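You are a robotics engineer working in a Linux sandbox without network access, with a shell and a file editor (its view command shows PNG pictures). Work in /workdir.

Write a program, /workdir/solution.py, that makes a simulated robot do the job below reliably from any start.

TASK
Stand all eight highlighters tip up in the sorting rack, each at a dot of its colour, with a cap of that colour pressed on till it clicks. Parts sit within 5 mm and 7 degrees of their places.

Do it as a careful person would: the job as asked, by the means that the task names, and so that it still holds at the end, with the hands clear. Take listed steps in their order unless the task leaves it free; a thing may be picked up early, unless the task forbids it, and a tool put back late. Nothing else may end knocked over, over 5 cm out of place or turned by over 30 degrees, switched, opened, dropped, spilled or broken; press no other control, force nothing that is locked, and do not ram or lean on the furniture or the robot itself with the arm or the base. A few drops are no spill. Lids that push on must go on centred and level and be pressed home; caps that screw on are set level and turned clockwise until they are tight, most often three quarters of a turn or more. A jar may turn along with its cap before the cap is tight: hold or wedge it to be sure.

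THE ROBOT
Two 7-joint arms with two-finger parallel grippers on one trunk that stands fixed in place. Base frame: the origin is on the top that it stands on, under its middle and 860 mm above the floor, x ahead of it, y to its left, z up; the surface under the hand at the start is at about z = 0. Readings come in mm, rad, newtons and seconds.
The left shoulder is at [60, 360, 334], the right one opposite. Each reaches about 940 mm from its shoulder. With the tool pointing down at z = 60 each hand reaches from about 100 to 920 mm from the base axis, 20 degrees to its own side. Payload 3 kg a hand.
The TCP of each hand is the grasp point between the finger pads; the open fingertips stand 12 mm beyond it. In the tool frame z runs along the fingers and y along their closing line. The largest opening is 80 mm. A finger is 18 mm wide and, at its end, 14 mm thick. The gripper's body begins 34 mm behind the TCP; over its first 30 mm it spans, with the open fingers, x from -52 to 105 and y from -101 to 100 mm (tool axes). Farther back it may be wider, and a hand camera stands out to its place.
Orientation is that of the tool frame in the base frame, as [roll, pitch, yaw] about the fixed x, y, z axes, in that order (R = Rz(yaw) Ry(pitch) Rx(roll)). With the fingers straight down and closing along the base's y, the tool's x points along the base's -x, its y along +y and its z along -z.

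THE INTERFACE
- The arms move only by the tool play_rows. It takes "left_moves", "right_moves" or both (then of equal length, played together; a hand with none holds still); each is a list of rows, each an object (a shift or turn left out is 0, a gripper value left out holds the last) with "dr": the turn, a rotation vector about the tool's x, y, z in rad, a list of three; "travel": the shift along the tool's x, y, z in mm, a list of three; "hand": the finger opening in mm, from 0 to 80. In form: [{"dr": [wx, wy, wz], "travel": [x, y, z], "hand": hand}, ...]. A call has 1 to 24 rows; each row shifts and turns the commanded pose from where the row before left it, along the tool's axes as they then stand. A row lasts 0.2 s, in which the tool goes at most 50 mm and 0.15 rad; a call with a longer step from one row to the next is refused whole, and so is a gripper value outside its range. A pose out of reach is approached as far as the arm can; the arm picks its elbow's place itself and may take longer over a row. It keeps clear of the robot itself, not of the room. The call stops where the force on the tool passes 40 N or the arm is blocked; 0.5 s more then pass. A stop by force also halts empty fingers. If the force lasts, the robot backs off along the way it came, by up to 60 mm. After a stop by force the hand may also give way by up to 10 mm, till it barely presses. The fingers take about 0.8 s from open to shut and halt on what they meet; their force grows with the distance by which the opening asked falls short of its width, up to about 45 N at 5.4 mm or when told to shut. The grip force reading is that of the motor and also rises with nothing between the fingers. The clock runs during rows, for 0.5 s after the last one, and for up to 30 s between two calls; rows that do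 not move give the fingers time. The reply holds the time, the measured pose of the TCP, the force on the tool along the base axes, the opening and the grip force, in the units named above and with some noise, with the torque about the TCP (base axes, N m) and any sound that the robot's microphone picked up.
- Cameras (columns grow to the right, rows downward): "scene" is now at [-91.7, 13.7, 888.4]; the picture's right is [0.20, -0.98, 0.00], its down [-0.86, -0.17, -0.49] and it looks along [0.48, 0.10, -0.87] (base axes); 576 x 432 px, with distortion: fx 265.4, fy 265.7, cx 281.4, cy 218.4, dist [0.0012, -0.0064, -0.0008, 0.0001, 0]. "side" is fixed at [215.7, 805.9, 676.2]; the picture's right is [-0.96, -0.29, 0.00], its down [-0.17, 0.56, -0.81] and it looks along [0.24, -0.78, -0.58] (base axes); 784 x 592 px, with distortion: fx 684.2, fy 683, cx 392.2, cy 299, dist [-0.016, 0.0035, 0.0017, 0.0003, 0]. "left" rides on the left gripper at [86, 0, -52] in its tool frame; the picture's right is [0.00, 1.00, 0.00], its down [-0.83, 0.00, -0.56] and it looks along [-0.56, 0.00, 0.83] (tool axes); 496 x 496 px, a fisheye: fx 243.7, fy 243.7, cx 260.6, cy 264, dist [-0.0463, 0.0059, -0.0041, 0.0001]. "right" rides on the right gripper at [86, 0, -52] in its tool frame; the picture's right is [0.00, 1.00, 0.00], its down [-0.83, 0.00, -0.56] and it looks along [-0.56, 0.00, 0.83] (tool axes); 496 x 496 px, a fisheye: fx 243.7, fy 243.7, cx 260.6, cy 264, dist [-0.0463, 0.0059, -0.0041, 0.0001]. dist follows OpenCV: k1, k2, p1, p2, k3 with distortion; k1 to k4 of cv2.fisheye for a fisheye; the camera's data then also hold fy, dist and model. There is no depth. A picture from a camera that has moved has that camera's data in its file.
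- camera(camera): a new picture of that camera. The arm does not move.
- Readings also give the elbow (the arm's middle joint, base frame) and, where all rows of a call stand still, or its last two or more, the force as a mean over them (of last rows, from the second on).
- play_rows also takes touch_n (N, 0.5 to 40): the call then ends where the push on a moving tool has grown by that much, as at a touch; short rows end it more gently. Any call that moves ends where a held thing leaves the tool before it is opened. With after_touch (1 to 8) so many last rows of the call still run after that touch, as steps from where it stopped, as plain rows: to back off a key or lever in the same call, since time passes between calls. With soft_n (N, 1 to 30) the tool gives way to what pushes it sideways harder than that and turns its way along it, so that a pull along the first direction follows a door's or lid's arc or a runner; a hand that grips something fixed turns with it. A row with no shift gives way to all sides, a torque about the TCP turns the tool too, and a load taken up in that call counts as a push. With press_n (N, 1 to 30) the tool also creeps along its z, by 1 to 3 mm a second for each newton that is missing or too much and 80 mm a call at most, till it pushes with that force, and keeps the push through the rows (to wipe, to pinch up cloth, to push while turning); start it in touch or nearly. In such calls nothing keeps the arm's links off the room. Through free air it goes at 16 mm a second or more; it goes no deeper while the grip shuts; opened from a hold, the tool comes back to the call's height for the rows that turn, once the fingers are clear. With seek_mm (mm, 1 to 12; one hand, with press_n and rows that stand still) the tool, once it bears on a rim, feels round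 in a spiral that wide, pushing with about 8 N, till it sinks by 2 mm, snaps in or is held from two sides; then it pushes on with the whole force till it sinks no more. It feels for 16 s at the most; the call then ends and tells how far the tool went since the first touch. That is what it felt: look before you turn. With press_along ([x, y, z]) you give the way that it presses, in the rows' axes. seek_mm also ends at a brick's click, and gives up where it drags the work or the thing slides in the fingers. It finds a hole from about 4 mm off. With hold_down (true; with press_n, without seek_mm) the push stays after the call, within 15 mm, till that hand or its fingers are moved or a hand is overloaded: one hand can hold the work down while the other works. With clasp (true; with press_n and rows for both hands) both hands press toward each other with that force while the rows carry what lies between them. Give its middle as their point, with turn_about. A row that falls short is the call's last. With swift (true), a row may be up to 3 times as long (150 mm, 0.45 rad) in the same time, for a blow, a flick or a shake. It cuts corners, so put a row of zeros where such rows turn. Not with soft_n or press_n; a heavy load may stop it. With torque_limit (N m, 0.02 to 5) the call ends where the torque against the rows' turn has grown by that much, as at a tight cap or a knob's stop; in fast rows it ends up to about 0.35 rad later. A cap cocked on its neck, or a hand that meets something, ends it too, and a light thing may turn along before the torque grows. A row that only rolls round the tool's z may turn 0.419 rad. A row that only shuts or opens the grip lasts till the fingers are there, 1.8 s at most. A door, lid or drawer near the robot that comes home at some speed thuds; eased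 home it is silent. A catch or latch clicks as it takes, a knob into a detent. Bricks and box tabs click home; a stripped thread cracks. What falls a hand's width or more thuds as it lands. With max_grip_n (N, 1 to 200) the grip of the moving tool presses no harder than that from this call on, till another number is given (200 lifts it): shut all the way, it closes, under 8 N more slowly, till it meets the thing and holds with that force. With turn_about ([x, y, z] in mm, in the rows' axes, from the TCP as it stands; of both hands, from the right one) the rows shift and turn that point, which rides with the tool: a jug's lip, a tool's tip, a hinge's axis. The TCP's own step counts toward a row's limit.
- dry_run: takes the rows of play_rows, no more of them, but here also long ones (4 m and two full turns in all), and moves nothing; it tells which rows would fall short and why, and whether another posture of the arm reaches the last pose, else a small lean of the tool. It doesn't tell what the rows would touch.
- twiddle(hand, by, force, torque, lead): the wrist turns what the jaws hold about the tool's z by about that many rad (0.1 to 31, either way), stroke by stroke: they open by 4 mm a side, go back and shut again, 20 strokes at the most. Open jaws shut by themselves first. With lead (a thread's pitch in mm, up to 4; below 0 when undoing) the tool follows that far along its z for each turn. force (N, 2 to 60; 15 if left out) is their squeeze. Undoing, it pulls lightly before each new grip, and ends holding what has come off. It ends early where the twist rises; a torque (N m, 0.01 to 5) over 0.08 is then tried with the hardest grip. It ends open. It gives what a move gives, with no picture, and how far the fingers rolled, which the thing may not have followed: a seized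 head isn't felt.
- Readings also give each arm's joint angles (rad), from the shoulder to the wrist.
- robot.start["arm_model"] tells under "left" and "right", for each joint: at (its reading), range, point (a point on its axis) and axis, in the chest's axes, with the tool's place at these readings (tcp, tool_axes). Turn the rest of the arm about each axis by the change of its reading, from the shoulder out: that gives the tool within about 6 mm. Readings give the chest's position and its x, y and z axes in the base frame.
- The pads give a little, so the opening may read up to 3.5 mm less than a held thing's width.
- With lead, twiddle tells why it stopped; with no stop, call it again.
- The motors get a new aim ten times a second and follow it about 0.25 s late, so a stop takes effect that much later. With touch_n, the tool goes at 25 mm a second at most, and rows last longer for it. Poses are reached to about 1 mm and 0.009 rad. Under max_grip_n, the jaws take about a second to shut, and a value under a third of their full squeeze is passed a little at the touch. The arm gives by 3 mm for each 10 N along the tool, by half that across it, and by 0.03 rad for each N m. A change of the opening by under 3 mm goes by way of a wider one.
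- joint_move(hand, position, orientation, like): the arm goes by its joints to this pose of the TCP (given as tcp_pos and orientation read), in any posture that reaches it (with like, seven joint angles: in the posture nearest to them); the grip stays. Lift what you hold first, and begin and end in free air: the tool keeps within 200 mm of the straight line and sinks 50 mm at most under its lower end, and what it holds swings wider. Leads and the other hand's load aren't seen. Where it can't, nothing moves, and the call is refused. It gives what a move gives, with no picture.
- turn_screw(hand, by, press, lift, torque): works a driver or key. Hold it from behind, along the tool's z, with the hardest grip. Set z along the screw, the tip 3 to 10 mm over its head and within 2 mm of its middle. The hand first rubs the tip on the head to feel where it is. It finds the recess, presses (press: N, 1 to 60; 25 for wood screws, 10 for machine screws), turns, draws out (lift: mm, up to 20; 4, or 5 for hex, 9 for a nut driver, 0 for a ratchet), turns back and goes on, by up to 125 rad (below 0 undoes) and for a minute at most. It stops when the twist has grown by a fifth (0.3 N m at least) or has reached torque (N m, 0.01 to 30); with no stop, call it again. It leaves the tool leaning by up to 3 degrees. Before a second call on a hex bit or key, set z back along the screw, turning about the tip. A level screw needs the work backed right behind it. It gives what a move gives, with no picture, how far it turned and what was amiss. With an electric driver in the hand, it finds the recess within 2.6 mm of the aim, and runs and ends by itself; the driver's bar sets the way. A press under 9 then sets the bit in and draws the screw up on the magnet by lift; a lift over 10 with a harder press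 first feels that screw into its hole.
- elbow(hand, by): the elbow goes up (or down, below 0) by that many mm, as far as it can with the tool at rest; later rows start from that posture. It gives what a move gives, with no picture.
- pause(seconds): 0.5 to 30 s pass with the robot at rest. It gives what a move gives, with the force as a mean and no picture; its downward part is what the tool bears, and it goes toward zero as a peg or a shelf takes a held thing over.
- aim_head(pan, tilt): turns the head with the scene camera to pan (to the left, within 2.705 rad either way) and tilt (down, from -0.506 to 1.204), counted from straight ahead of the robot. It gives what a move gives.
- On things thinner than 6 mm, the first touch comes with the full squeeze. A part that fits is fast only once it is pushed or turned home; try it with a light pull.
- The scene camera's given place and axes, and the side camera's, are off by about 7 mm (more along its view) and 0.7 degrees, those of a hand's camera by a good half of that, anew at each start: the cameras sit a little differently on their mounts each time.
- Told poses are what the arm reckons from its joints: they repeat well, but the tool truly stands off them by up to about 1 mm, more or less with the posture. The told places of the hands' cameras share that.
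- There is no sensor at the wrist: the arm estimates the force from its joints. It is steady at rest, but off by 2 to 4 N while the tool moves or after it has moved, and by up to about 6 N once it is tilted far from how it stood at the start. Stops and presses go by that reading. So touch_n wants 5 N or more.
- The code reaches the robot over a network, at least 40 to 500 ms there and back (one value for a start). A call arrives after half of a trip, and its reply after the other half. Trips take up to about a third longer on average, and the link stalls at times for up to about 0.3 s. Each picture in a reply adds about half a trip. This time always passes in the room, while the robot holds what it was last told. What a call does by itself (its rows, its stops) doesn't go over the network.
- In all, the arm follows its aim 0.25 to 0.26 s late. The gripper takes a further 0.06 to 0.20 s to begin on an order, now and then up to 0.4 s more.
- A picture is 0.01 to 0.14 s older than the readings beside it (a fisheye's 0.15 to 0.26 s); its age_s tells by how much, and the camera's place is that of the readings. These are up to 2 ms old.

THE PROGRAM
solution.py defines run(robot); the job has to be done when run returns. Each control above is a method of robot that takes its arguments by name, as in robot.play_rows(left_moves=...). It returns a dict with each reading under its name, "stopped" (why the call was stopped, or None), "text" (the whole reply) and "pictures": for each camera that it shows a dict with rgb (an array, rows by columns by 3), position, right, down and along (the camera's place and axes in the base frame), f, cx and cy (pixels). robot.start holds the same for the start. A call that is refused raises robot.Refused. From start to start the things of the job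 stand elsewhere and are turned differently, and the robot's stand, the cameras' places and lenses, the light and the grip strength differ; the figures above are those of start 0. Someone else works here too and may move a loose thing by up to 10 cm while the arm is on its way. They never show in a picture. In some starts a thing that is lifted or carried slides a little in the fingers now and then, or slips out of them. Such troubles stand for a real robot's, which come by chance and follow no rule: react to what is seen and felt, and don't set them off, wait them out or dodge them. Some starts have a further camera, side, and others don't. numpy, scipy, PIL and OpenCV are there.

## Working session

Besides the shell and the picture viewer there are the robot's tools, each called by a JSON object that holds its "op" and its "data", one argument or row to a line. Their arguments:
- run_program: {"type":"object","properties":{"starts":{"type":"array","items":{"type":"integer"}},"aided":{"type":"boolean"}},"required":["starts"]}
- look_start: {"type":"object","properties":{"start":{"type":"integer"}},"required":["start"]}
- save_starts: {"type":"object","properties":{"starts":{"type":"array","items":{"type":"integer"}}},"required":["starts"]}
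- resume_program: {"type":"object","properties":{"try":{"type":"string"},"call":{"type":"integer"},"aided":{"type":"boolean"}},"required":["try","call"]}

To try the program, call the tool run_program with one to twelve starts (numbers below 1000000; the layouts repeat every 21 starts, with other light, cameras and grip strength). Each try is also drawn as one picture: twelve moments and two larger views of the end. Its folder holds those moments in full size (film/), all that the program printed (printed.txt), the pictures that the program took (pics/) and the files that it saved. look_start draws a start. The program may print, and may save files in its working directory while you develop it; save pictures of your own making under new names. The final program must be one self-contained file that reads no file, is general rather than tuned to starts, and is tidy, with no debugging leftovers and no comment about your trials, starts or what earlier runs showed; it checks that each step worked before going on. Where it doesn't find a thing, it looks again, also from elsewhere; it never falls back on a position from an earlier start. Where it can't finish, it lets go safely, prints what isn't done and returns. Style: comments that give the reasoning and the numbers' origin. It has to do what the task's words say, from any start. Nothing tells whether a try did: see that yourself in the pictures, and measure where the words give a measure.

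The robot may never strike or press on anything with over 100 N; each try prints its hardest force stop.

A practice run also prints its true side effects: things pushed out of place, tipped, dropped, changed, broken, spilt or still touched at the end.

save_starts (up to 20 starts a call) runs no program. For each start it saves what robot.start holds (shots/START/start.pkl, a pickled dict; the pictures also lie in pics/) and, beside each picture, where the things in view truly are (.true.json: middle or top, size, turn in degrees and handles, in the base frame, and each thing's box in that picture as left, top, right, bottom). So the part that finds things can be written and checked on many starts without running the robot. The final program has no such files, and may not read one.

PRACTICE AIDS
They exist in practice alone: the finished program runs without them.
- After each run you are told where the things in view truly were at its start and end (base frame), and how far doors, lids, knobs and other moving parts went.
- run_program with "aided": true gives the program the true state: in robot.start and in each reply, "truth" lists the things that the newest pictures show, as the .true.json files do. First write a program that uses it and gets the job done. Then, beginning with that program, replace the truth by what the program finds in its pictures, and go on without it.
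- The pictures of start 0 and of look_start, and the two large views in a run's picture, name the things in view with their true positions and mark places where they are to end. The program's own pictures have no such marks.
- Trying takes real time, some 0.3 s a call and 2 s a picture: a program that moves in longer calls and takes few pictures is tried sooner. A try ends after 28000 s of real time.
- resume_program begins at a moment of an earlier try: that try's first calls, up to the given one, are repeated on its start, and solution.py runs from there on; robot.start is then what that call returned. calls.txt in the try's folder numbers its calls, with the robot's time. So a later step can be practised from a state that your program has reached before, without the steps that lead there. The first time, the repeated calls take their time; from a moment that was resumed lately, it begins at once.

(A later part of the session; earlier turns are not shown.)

View /workdir/view/top0.png

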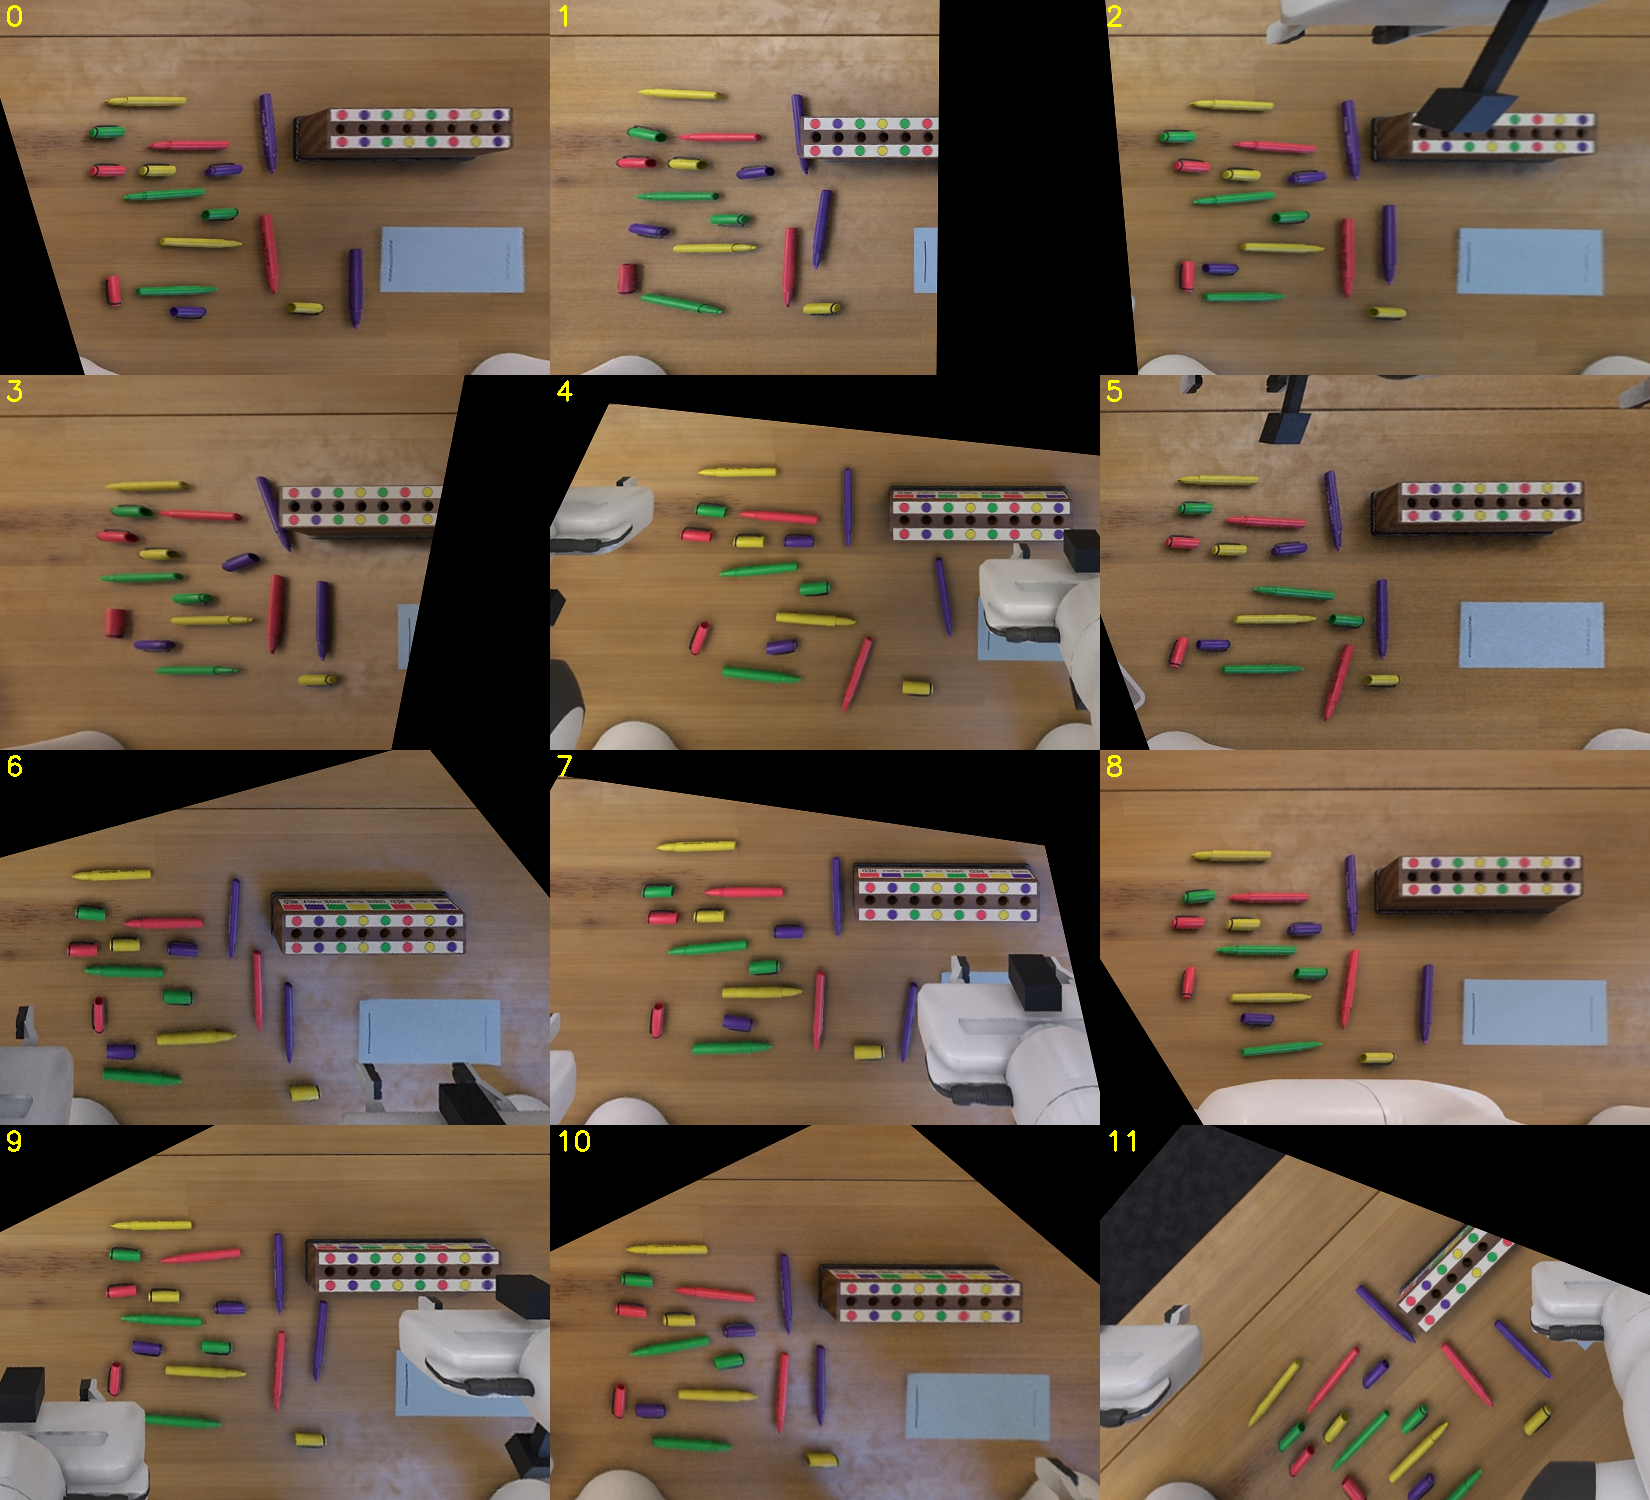

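View /workdir/view/top1.png

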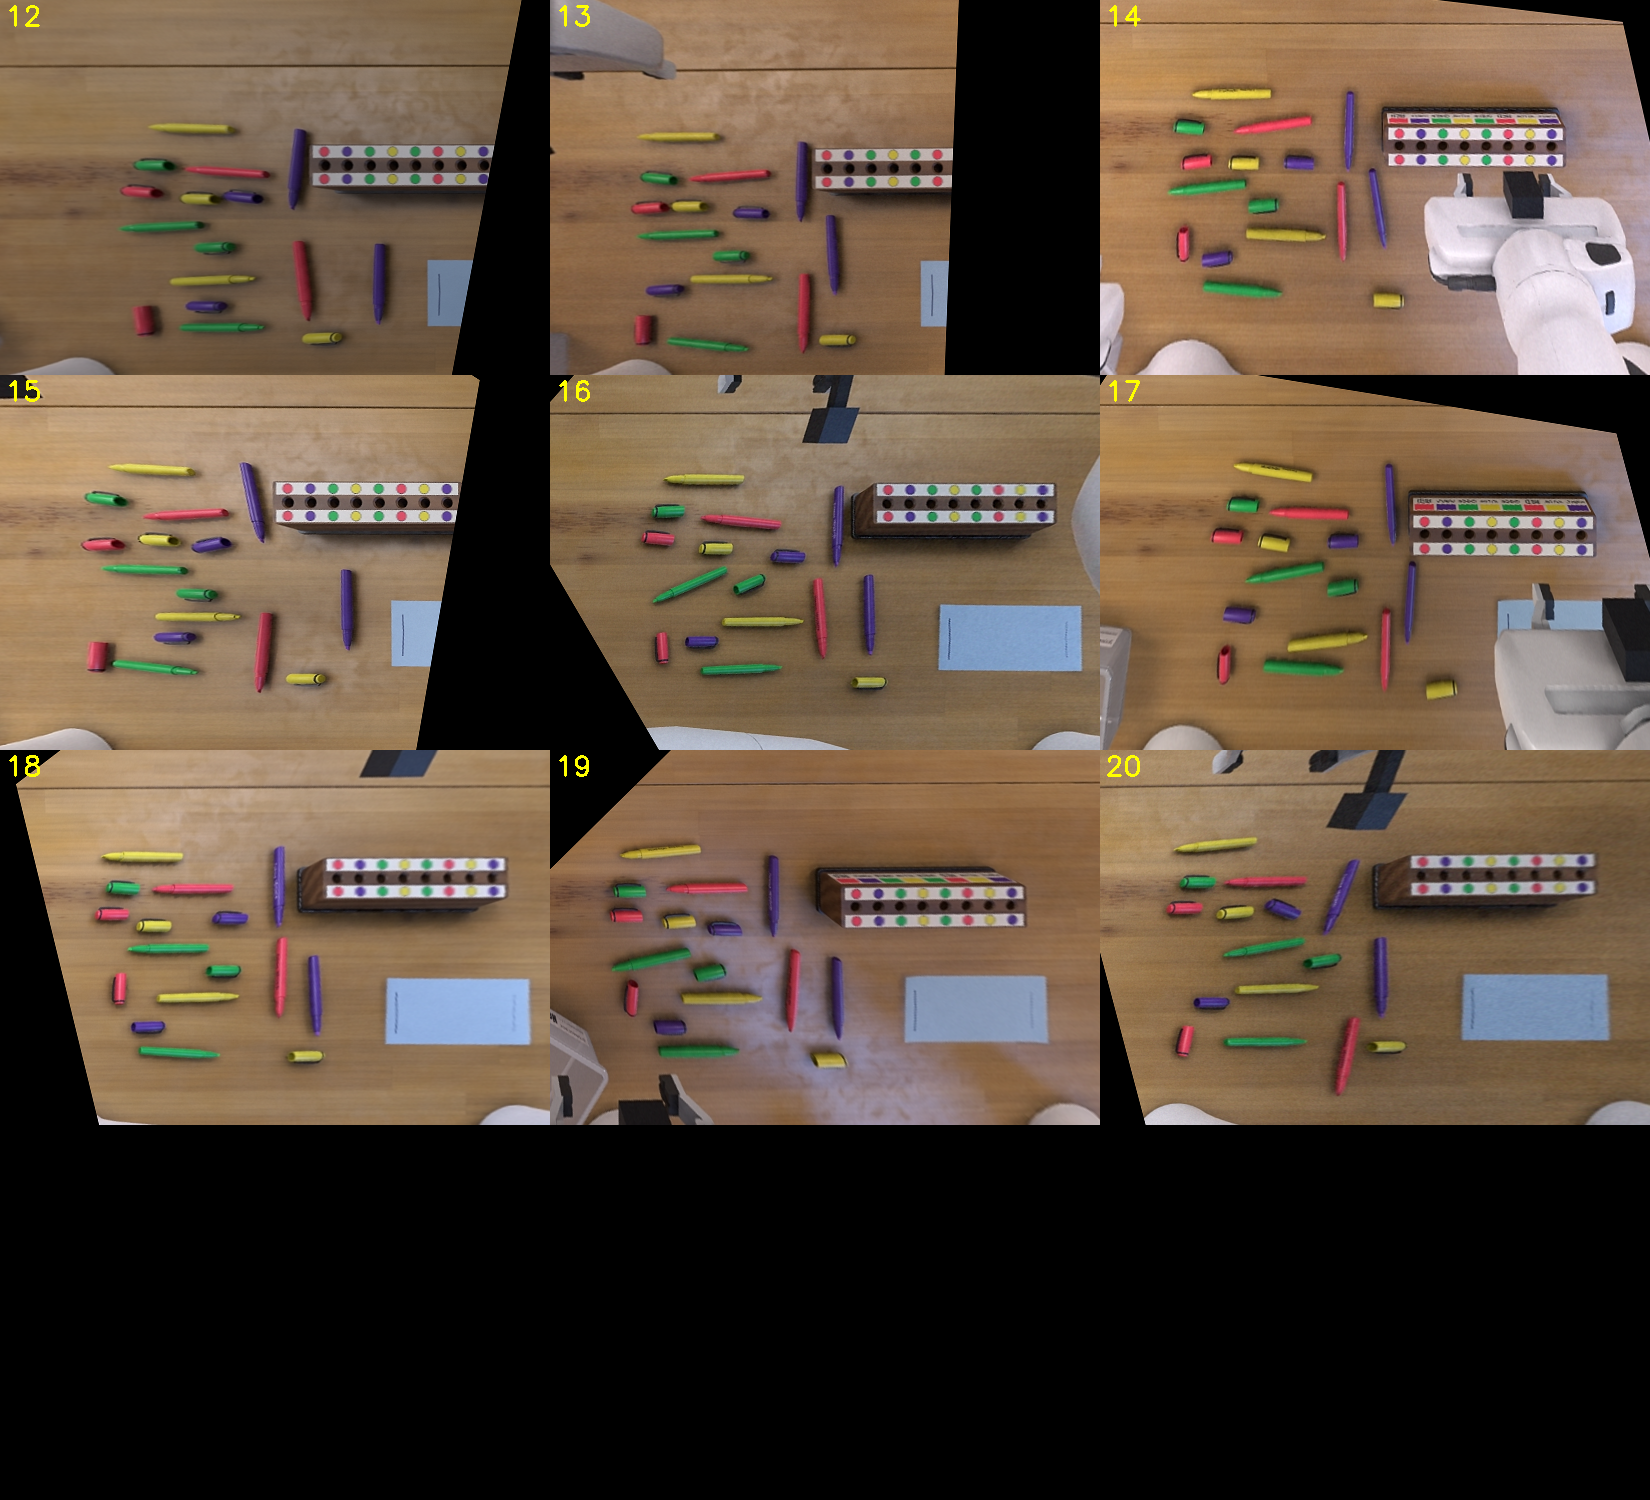

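```bash
cd /workdir; python3 -c "
import pickle, numpy as np, cv2
def load(s): return pickle.load(open(f'/workdir/shots/{s}/start.pkl','rb'))
d=load(0); im=d['pictures']['side']['rgb'][210:550,240:600]
cv2.imwrite('view/a.png',cv2.resize(im,None,fx=4,fy=4,interpolation=cv2.INTER_CUBIC)[...,::-1])
d=load(11); 
cv2.imwrite('view/b.png',np.hstack([cv2.resize(d['pictures']['scene']['rgb'],(789,592)),d['pictures']['side']['rgb']])[...,::-1])
d=load(6); 
cv2.imwrite('view/c.png',cv2.resize(d['pictures']['side']['rgb'],None,fx=2,fy=2,interpolation=cv2.INTER_CUBIC)[...,::-1])
"
```

```text
(no output)
```

View /workdir/view/a.png

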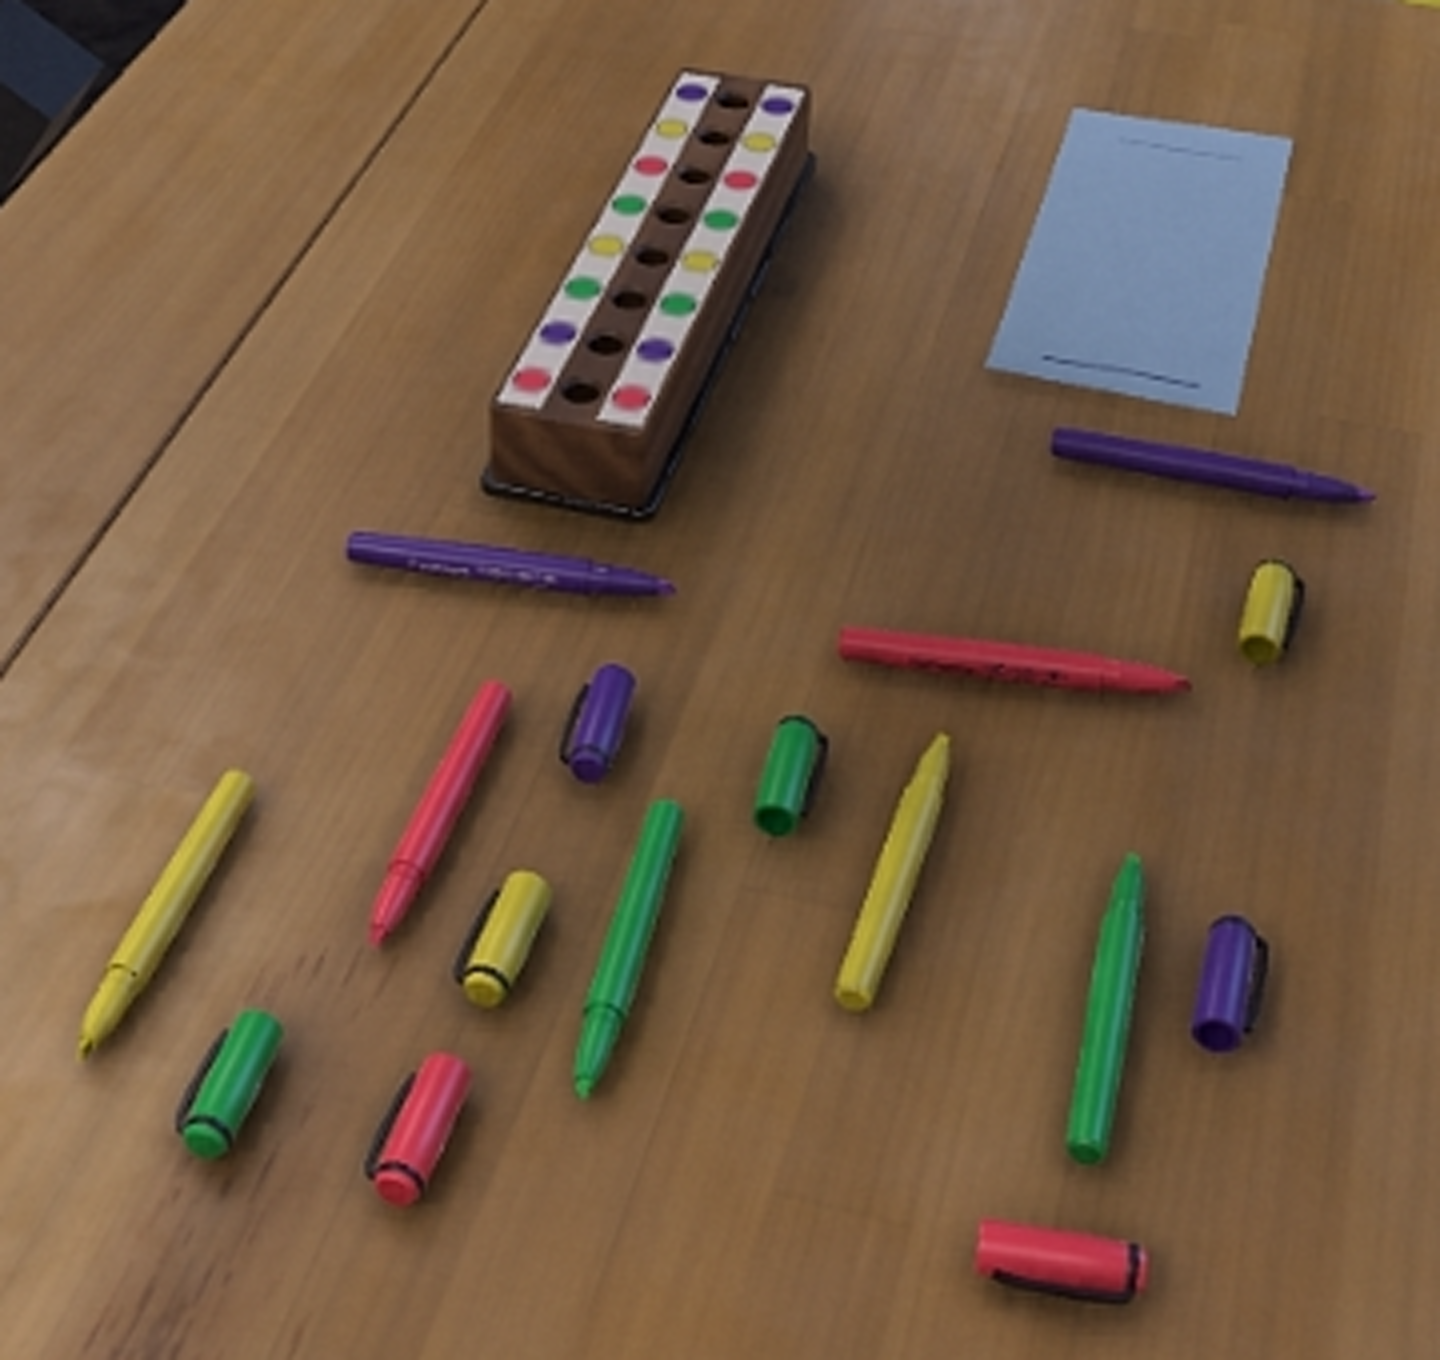

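View /workdir/view/b.png

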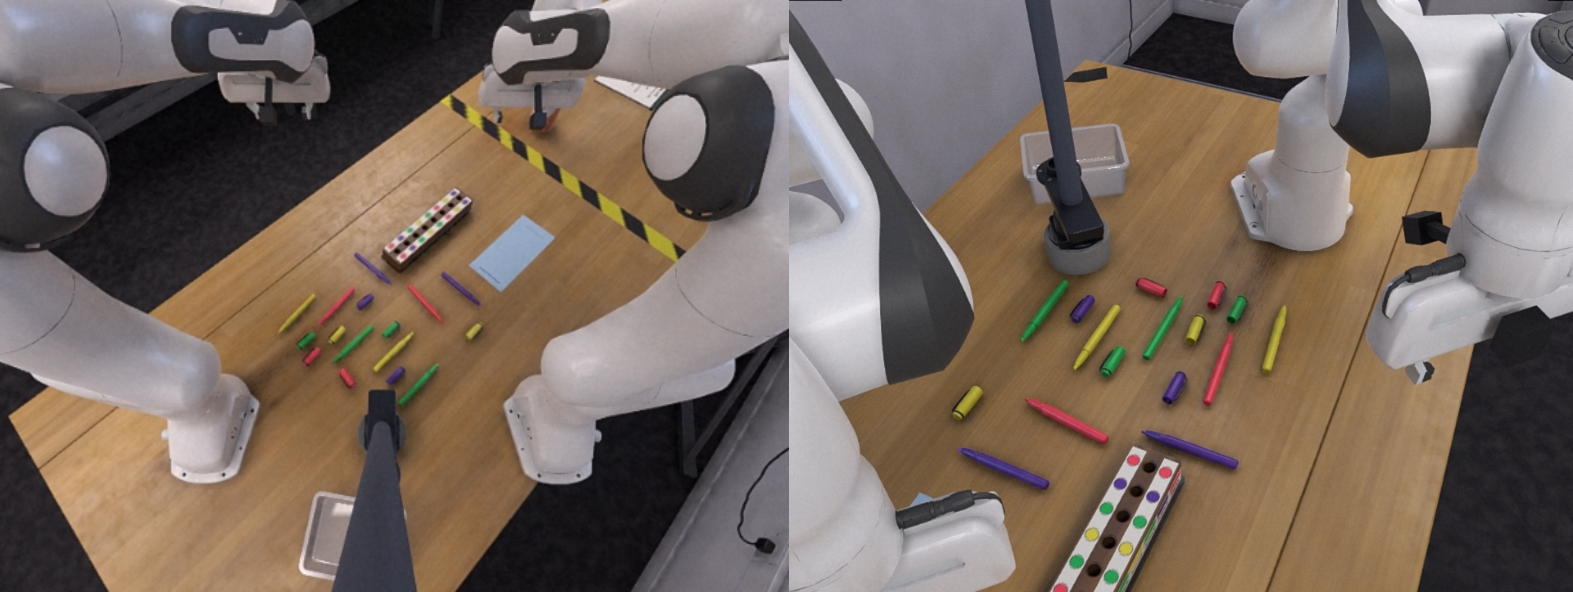

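View /workdir/view/c.png

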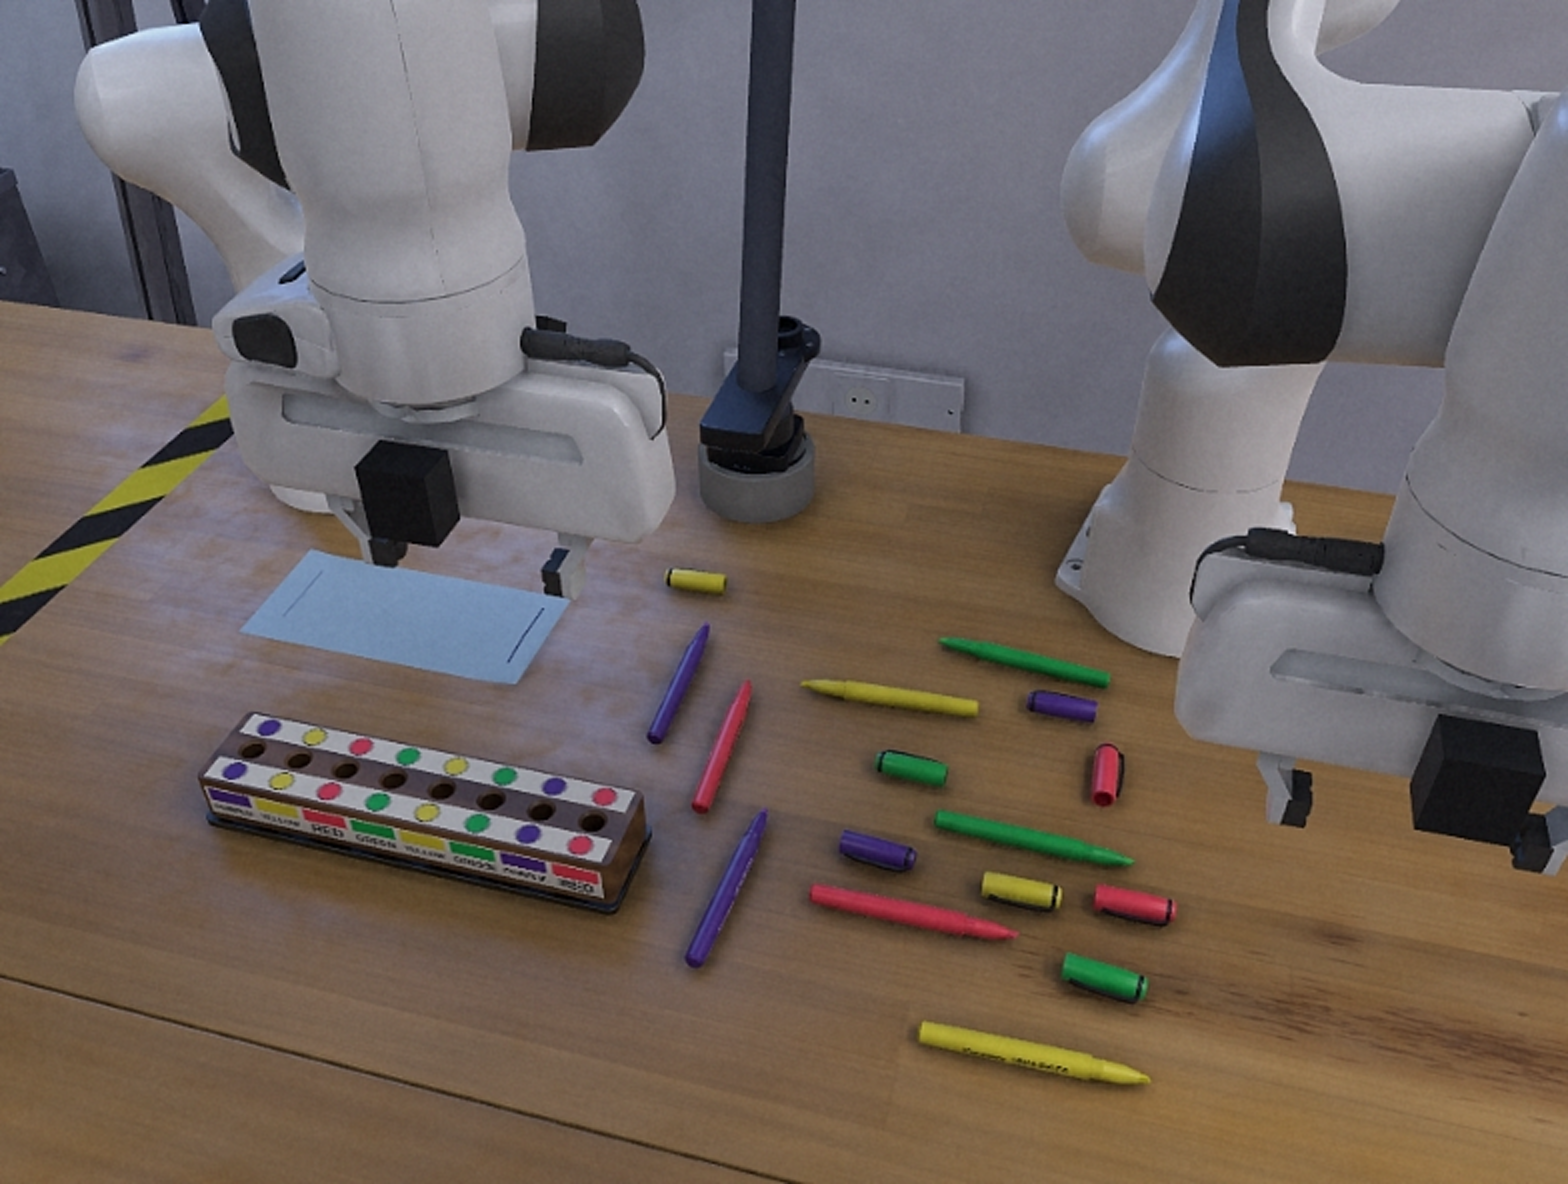

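```bash
cd /workdir; cat > dev/xlib.py <<'E'
import numpy as np, cv2, pickle, time
from scipy.spatial.transform import Rotation as Rot
def pose(r,h):
    return np.array(r[h+'_tcp_pos'],float), Rot.from_euler('xyz',r[h+'_orientation']).as_matrix()
def rows_to(p0,R0,p1,R1,step=45,ang=0.14,hand=None):
    w=Rot.from_matrix(R0.T@R1).as_rotvec()
    n=int(max(1,np.ceil(np.linalg.norm(p1-p0)/step),np.ceil(np.linalg.norm(w)/ang)))
    rows=[];R=R0
    for i in range(n):
        r={'dr':list(map(float,w/n)),'travel':list(map(float,R.T@(p1-p0)/n))}
        if hand is not None: r['hand']=float(hand)
        rows.append(r);R=R@Rot.from_rotvec(w/n).as_matrix()
    return rows
def frame(z,x):
    z=np.array(z,float);z/=np.linalg.norm(z);x=np.array(x,float);x-=z*(x@z);x/=np.linalg.norm(x)
    return np.stack([x,np.cross(z,x),z],1)
def down(yaw): return frame([0,0,-1],[np.cos(yaw),np.sin(yaw),0])
class B:
    def __init__(s,robot): s.robot=robot;s.r=robot.start;s.log=[]
    def go(s,h,p,R,hand=None,step=45,**k):
        p0,R0=pose(s.r,h)
        rows=rows_to(p0,R0,np.array(p,float),R,hand=hand,step=step)
        for i in range(0,len(rows),24):
            s.r=s.robot.play_rows(**{h+'_moves':rows[i:i+24]},**k)
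            if s.r['stopped']: print('STOP',s.r['stopped']);break
        q,Q=pose(s.r,h)
        print('go',h,np.round(p,1),'err',np.round(q-p,1),np.round(Rot.from_matrix(Q@R.T).as_rotvec(),3),'F',s.r[h+'_contact_force'],'gap',s.r[h+'_finger_gap'],'q',s.r[h+'_joint angles'],'t',s.r['clock'],list(s.r.get('pictures',{})))
        return s.r
    def look(s,c,tag=''):
        r=s.robot.camera(camera=c)
        d={k:v for k,v in s.r.items() if k not in('pictures','arm_model')}
        d['pic']=dict(r['pictures'][c]);d['cam']=c;d['tag']=tag
        if 'truth' in r:d['truth']=r['truth']
        s.log.append(d);return r
    def save(s,n='log.pkl'): pickle.dump(s.log,open(n,'wb'))
E
cat dev/xlib.py > solution.py; cat >> solution.py <<'E'
def run(robot):
    b=B(robot)
    print([a for a in dir(robot) if not a.startswith('_')])
    t=time.time()
    r=b.go('right',[450,-450,330],down(np.pi)); print(time.time()-t); print(r['text']); print(r.keys(), type(r['pictures']))
    t=time.time()
    r=b.look('left'); print(time.time()-t); print(r['text']); print(r.keys())
    for p,yaw in [([400,200,200],np.pi),([300,50,160],np.pi),([520,-130,170],np.pi),([480,-170,150],np.pi/2),([440,-130,150],0.3),([520,-100,130],np.pi-0.4)]:
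        b.go('left',p,down(yaw)); b.look('left')
    b.go('left',[450,100,200],down(np.pi),hand=14); b.go('left',[450,100,200],down(np.pi),hand=14); b.look('left')
    print(robot.dry_run(right_moves=rows_to(*pose(b.r,'right'),np.array([450,-150,200.]),frame([0,1,-.3],[0,0,1]),step=400,ang=1)))
    b.look('side');b.look('scene')
    b.save()
E
```

```text
(no output)
```

{"op": "run_program", "data": {
  "starts": [0],
  "aided": true
}}

```text
start 0: the program ran to its end; ended at 26 s after 20 calls; force stops 0; side effects: none; picture: runs/003_start0/film.png
truly, at the start (base frame, mm): highlighter middle [487.0, 38.0, 7.0], turned -175.0 degrees; highlighter middle [312.0, 146.0, 7.0], turned -2.0 degrees; highlighter middle [293.0, 36.0, 7.0], turned -174.0 degrees; highlighter middle [390.0, 210.0, 7.0], turned -176.0 degrees; highlighter middle [540.0, 240.0, 7.0], turned 90.0 degrees; highlighter middle [235.0, 185.0, 7.0], turned 1.0 degrees; highlighter middle [237.0, -102.0, 7.0], turned -90.0 degrees; highlighter middle [469.0, 170.0, 7.0], turned 180.0 degrees; highlighter cap middle [430.0, 114.0, 8.0], turned -172.0 degrees; highlighter cap middle [205.0, -20.0, 8.0], turned 1.0 degrees; highlighter cap middle [235.0, 292.0, 8.0], turned -81.0 degrees; highlighter cap middle [356.0, 117.0, 8.0], turned 7.0 degrees; highlighter cap middle [430.0, 220.0, 8.0], turned -177.0 degrees; highlighter cap middle [492.0, 301.0, 8.0], turned -176.0 degrees; highlighter cap middle [199.0, 169.0, 8.0], turned 3.0 degrees; highlighter cap middle [430.0, 300.0, 8.0], turned -177.0 degrees
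truly, at the end (base frame, mm): highlighter middle [487.0, 38.0, 7.0], turned -175.0 degrees; highlighter middle [312.0, 146.0, 7.0], turned -2.0 degrees; highlighter middle [293.0, 36.0, 7.0], turned -174.0 degrees; highlighter middle [390.0, 210.0, 7.0], turned -176.0 degrees; highlighter middle [540.0, 240.0, 7.0], turned 90.0 degrees; highlighter middle [235.0, 185.0, 7.0], turned 1.0 degrees; highlighter middle [237.0, -102.0, 7.0], turned -90.0 degrees; highlighter middle [469.0, 170.0, 7.0], turned 180.0 degrees; highlighter cap middle [430.0, 114.0, 8.0], turned -172.0 degrees; highlighter cap middle [205.0, -20.0, 8.0], turned 1.0 degrees; highlighter cap middle [235.0, 292.0, 8.0], turned -81.0 degrees; highlighter cap middle [356.0, 117.0, 8.0], turned 7.0 degrees; highlighter cap middle [430.0, 220.0, 8.0], turned -177.0 degrees; highlighter cap middle [492.0, 301.0, 8.0], turned -176.0 degrees; highlighter cap middle [199.0, 169.0, 8.0], turned 3.0 degrees; highlighter cap middle [430.0, 300.0, 8.0], turned -177.0 degrees
o left [450 100 200] err [ 0.5  0.2 -0.1] [ 0.004  0.005 -0.004] F [-0.5, 0.6, -0.5] gap 13.9 q [0.091, -0.028, 0.497, 2.478, 0.021, 0.695, 0.569] t 24.8 []
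{'stopped': None, 'text': 'every row is in reach', 'every row is in reach': '', 'truth': [{'name': 'highlighter', 'centre': [487.0, 38.0, 7.0], 'size': [14.0, 14.0, 129.0], 'yaw': -175.0, 'tilt': 90, 'foot_top_z': [-1.0, 14.0]}, {'name': 'highlighter', 'centre': [312.0, 146.0, 7.0], 'size': [14.0, 14.0, 129.0], 'yaw': -2.0, 'tilt': 90, 'foot_top_z': [-2.0, 15.0]}, {'name': 'highlighter', 'centre': [293.0, 36.0, 7.0], 'size': [14.0, 14.0, 129.0], 'yaw': -174.0, 'tilt': 90, 'foot_top_z': [-1.0, 14.0]}, {'name': 'highlighter', 'centre': [390.0, 210.0, 7.0], 'size': [14.0, 14.0, 129.0], 'yaw': -176.0, 'tilt': 90, 'foot_top_z': [-2.0, 15.0]}, {'name': 'highlighter', 'centre': [540.0, 240.0, 7.0], 'size': [14.0, 14.0, 129.0], 'yaw': 90.0, 'tilt': 90, 'foot_top_z': [-1.0, 14.0]}, {'name': 'highlighter', 'centre': [235.0, 185.0, 7.0], 'size': [14.0, 14.0, 129.0], 'yaw': 1.0, 'tilt': 90, 'foot_top_z': [-2.0, 15.0]}, {'name': 'highlighter', 'centre': [237.0, -102.0, 7.0], 'size': [14.0, 14.0, 129.0], 'yaw': -90.0, 'tilt': 90, 'foot_top_z': [-2.0, 15.0]}, {'name': 'highlighter', 'centre': [469.0, 170.0, 7.0], 'size': [14.0, 14.0, 129.0], 'yaw': 180.0, 'tilt': 90, 'foot_top_z': [-2.0, 15.0]}, {'name': 'highlighter cap', 'centre': [430.0, 114.0, 8.0], 'size': [16.0, 20.0, 48.0], 'yaw': -172.0, 'tilt': 90, 'foot_top_z': [0.0, 16.0]}, {'name': 'highlighter cap', 'centre': [205.0, -20.0, 8.0], 'size': [16.0, 20.0, 48.0], 'yaw': 1.0, 'tilt': 90, 'foot_top_z': [0.0, 16.0]}, {'name': 'highlighter cap', 'centre': [235.0, 292.0, 8.0], 'size': [16.0, 20.0, 48.0], 'yaw': -81.0, 'tilt': 90, 'foot_top_z': [0.0, 16.0]}, {'name': 'highlighter cap', 'centre': [356.0, 117.0, 8.0], 'size': [16.0, 20.0, 48.0], 'yaw': 7.0, 'tilt': 90, 'foot_top_z': [0.0, 16.0]}, {'name': 'highlighter cap', 'centre': [430.0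, 220.0, 8.0], 'size': [16.0, 20.0, 48.0], 'yaw': -177.0, 'tilt': 90, 'foot_top_z': [0.0, 16.0]}, {'name': 'highlighter cap', 'centre': [492.0, 301.0, 8.0], 'size': [16.0, 20.0, 48.0], 'yaw': -176.0, 'tilt': 90, 'foot_top_z': [0.0, 16.0]}, {'name': 'highlighter cap', 'centre': [199.0, 169.0, 8.0], 'size': [16.0, 20.0, 48.0], 'yaw': 3.0, 'tilt': 90, 'foot_top_z': [0.0, 16.0]}, {'name': 'highlighter cap', 'centre': [430.0, 300.0, 8.0], 'size': [16.0, 20.0, 48.0], 'yaw': -177.0, 'tilt': 90, 'foot_top_z': [0.0, 16.0]}], 'pictures': {}}
```

```bash
cd /workdir; ls -R runs/003_start0 | head -50; cut -c1-400 runs/003_start0/printed.txt; cat runs/003_start0/calls.txt | cut -c1-150
```

```text
runs/003_start0:
calls.txt
film
film.png
log.pkl
pics
printed.txt
solution.py

runs/003_start0/film:
00_0s.png
01_5s.png
02_5s.png
03_10s.png
04_10s.png
05_17s.png
06_17s.png
07_24s.png
08_24s.png
09_26s.png
10_26s.png
11_26s.png

runs/003_start0/pics:
000_left.json
000_left.png
000_right.json
000_right.png
000_scene.json
000_scene.png
000_side.json
000_side.png
002_left.json
002_left.png
005_left.json
005_left.png
007_left.json
007_left.png
009_left.json
009_left.png
012_left.json
012_left.png
015_left.json
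015_left.png
017_left.json
017_left.png
021_left.json
021_left.png
023_side.json
023_side.png
['Refused', 'start']
go right [ 450 -450  330] err [0.5 1.  0.2] [ 0.001 -0.    -0.001] F [3.6, 1.2, -0.4] gap 80.0 q [-0.012, -0.456, -0.199, 2.532, -0.099, 1.058, -0.141] t 2.8 []
1.7331676483154297
clock: 2.8
left_tcp_pos: [569.7, 369.5, 333.8]
left_orientation: [-3.141, 0.0, -3.142]
left_contact_force: [0.9, 0.7, 0.3]
left_ft_torque: [-0.04, 0.04, 0.03]
left_finger_gap: 80.0
left_grasp_force: 0.1
left_joint angles: [-0.035, -0.112, 0.014, 2.196, 0.002, 1.058, -0.021]
left_elbow: [107.0, 360.1, 657.0]
right_tcp_pos: [450.5, -449.0, 330.2]
right_orientation: [3.141, 0.0, 3.141]
right_contact_force: [3.6, 1.2, -0.4]
right_ft_torque: [0.05, 0.23, 0.03]
right_finger_gap: 80.0
right_grasp_force: 0.1
right_joint angles: [-0.012, -0.456, -0.199, 2.532, -0.099, 1.058, -0.141]
right_elbow: [-6.9, -376.2, 652.9]
right joints allow a turn about the tool's z of: [3.142, -4.363]
chest position: [-0.1, -0.1, 334.0]
chest axes: [[1.0, 0.0, 0.0], [0.0, 1.0, 0.0], [0.0, 0.0, 1.0]]
head pan, tilt: [0.197, 1.063]
dict_keys(['stopped', 'text', 'clock', 'left_tcp_pos', 'left_orientation', 'left_contact_force', 'left_ft_torque', 'left_finger_gap', 'left_grasp_force', 'left_joint angles', 'left_elbow', 'right_tcp_pos', 'right_orientation', 'right_contact_force', 'right_ft_torque', 'right_finger_gap', 'right_grasp_force', 'right_joint angles', 'right_elbow', "right joints allow a turn about the tool's z of", 'c
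1.3301136493682861
taken
dict_keys(['stopped', 'text', 'taken', 'truth', 'pictures'])
go left [400 200 200] err [-0.7  0.3 -0.2] [ 0.002 -0.002  0.002] F [-0.2, 2.5, 1.7] gap 80.0 q [0.183, -0.305, 0.278, 2.779, 0.129, 0.661, 0.347] t 5.4 []
go left [300  50 160] err [0.6 0.  1.1] [-0.001 -0.     0.002] F [-1.2, 0.9, 0.5] gap 80.0 q [0.36, -0.157, 0.581, 2.744, 0.169, 0.536, 0.792] t 7.7 []
go left [ 520 -130  170] err [-0.5  0.   0.2] [0.002 0.004 0.001] F [-0.2, 2.5, -0.3] gap 80.0 q [0.435, 0.604, 0.443, 1.7, -0.311, 0.913, 1.004] t 10.2 []
go left [ 480 -170  150] err [ 0.5 -0.3  0.7] [-0.004 -0.004 -0.004] F [0.7, 1.7, 0.4] gap 80.0 q [0.312, 0.737, 0.702, 1.672, -0.567, 0.941, -0.346] t 13.8 []
go left [ 440 -130  150] err [-0.8  0.  -0.2] [-0.001 -0.002 -0.   ] F [0.5, 0.9, -0.4] gap 80.0 q [0.047, 0.717, 0.958, 1.908, -0.744, 0.918, -1.466] t 16.9 []
go left [ 520 -100  130] err [-0.2  0.3 -1. ] [-0.001  0.006  0.002] F [-2.0, 1.5, -0.5] gap 80.0 q [0.353, 0.625, 0.476, 1.806, -0.374, 0.805, 0.618] t 21.6 []
go left [450 100 200] err [ 0.4 -0.7  0.5] [ 0.    -0.005 -0.   ] F [-0.3, 0.0, -0.1] gap 13.9 q [0.091, -0.031, 0.499, 2.484, 0.017, 0.681, 0.576] t 23.8 []
go left [450 100 200] err [ 0.5  0.2 -0.1] [ 0.004  0.005 -0.004] F [-0.5, 0.6, -0.5] gap 13.9 q [0.091, -0.028, 0.497, 2.478, 0.021, 0.695, 0.569] t 24.8 []
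{'stopped': None, 'text': 'every row is in reach', 'every row is in reach': '', 'truth': [{'name': 'highlighter', 'centre': [487.0, 38.0, 7.0], 'size': [14.0, 14.0, 129.0], 'yaw': -175.0, 'tilt': 90, 'foot_top_z': [-1.0, 14.0]}, {'name': 'highlighter', 'centre': [312.0, 146.0, 7.0], 'size': [14.0, 14.0, 129.0], 'yaw': -2.0, 'tilt': 90, 'foot_top_z': [-2.0, 15.0]}, {'name': 'highlighter', 'centre':
1 2.8 s play_rows
2 3.1 s camera
3 5.4 s play_rows
4 5.7 s camera
5 7.7 s play_rows
6 8.0 s camera
7 10.2 s play_rows
8 10.5 s camera
9 13.8 s play_rows
10 14.0 s camera
11 16.9 s play_rows
12 17.2 s camera
13 21.6 s play_rows
14 21.9 s camera
15 23.8 s play_rows
16 24.8 s play_rows
17 25.1 s camera
18 25.4 s dry_run
19 25.7 s camera
20 26.1 s camera
```

View /workdir/runs/003_start0/film.png

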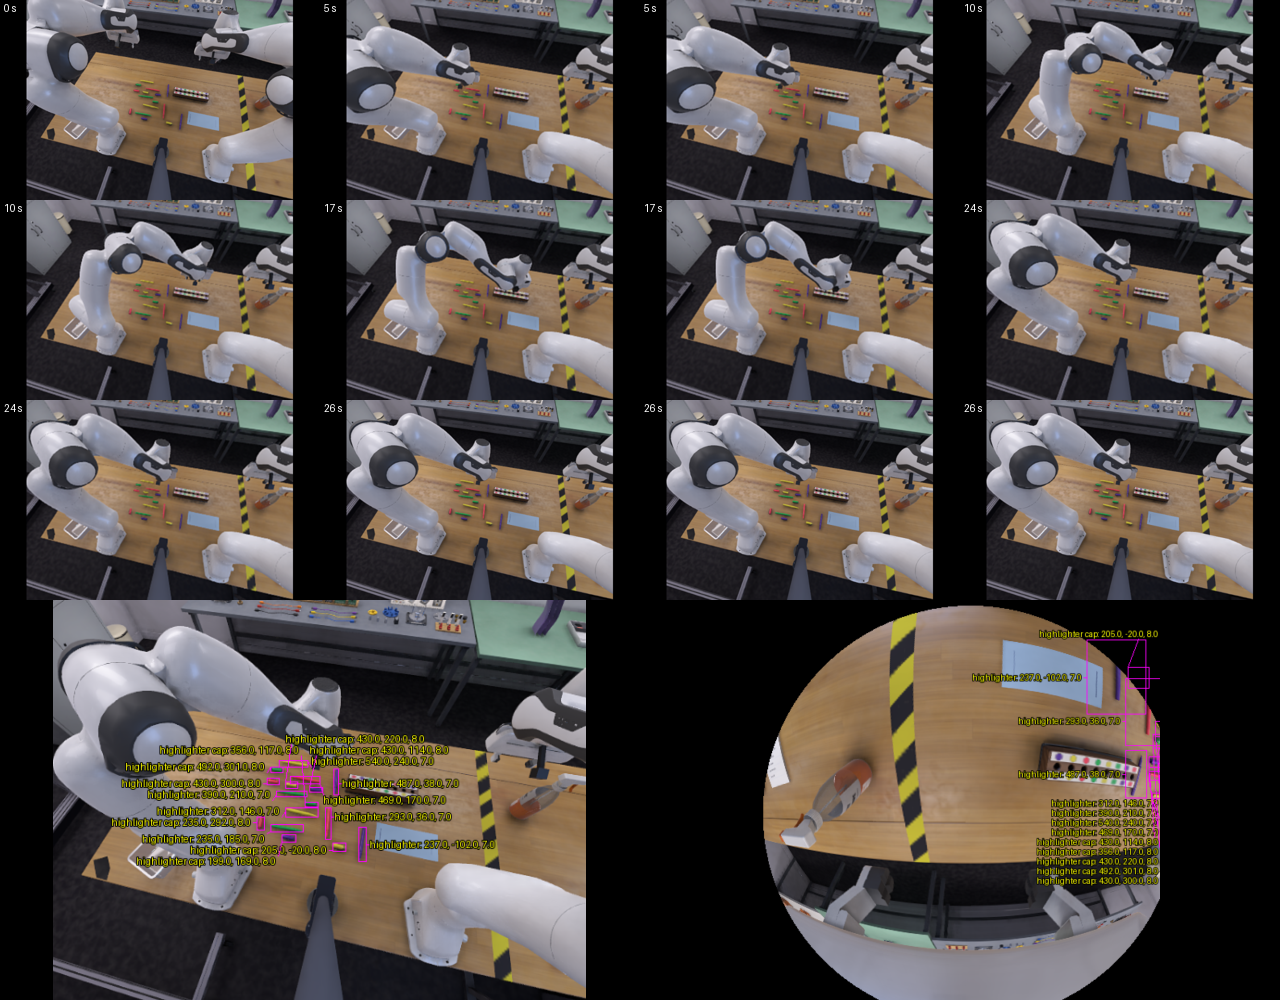

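```bash
cd /workdir; cat > dev/show.py <<'E'
import sys,pickle,numpy as np,cv2
L=pickle.load(open(sys.argv[1],'rb'))
idx=eval(sys.argv[2]); sc=float(sys.argv[3]) if len(sys.argv)>3 else 1; nc=int(sys.argv[4]) if len(sys.argv)>4 else 3
ims=[]
for i in idx:
    im=L[i]['pic']['rgb']
    if im.shape[:2]!=(496,496):
        s=496/im.shape[1]; t=np.zeros((496,496,3),'u1'); r=cv2.resize(im,None,fx=s,fy=s,interpolation=cv2.INTER_AREA); t[:r.shape[0]]=r[:,:496]; im=t
    im=cv2.resize(im,None,fx=sc,fy=sc,interpolation=cv2.INTER_CUBIC)
    cv2.putText(im,f"{i} {L[i].get('tag','')}",(3,18),0,0.6,(255,255,0),1); ims.append(im)
while len(ims)%nc: ims.append(np.zeros_like(ims[0]))
cv2.imwrite('/workdir/view/a.png',np.vstack([np.hstack(ims[i:i+nc]) for i in range(0,len(ims),nc)])[...,::-1])
E
python3 dev/show.py runs/003_start0/log.pkl "[1,2,3,4,6,7]" 1.3
```

```text
(no output)
```

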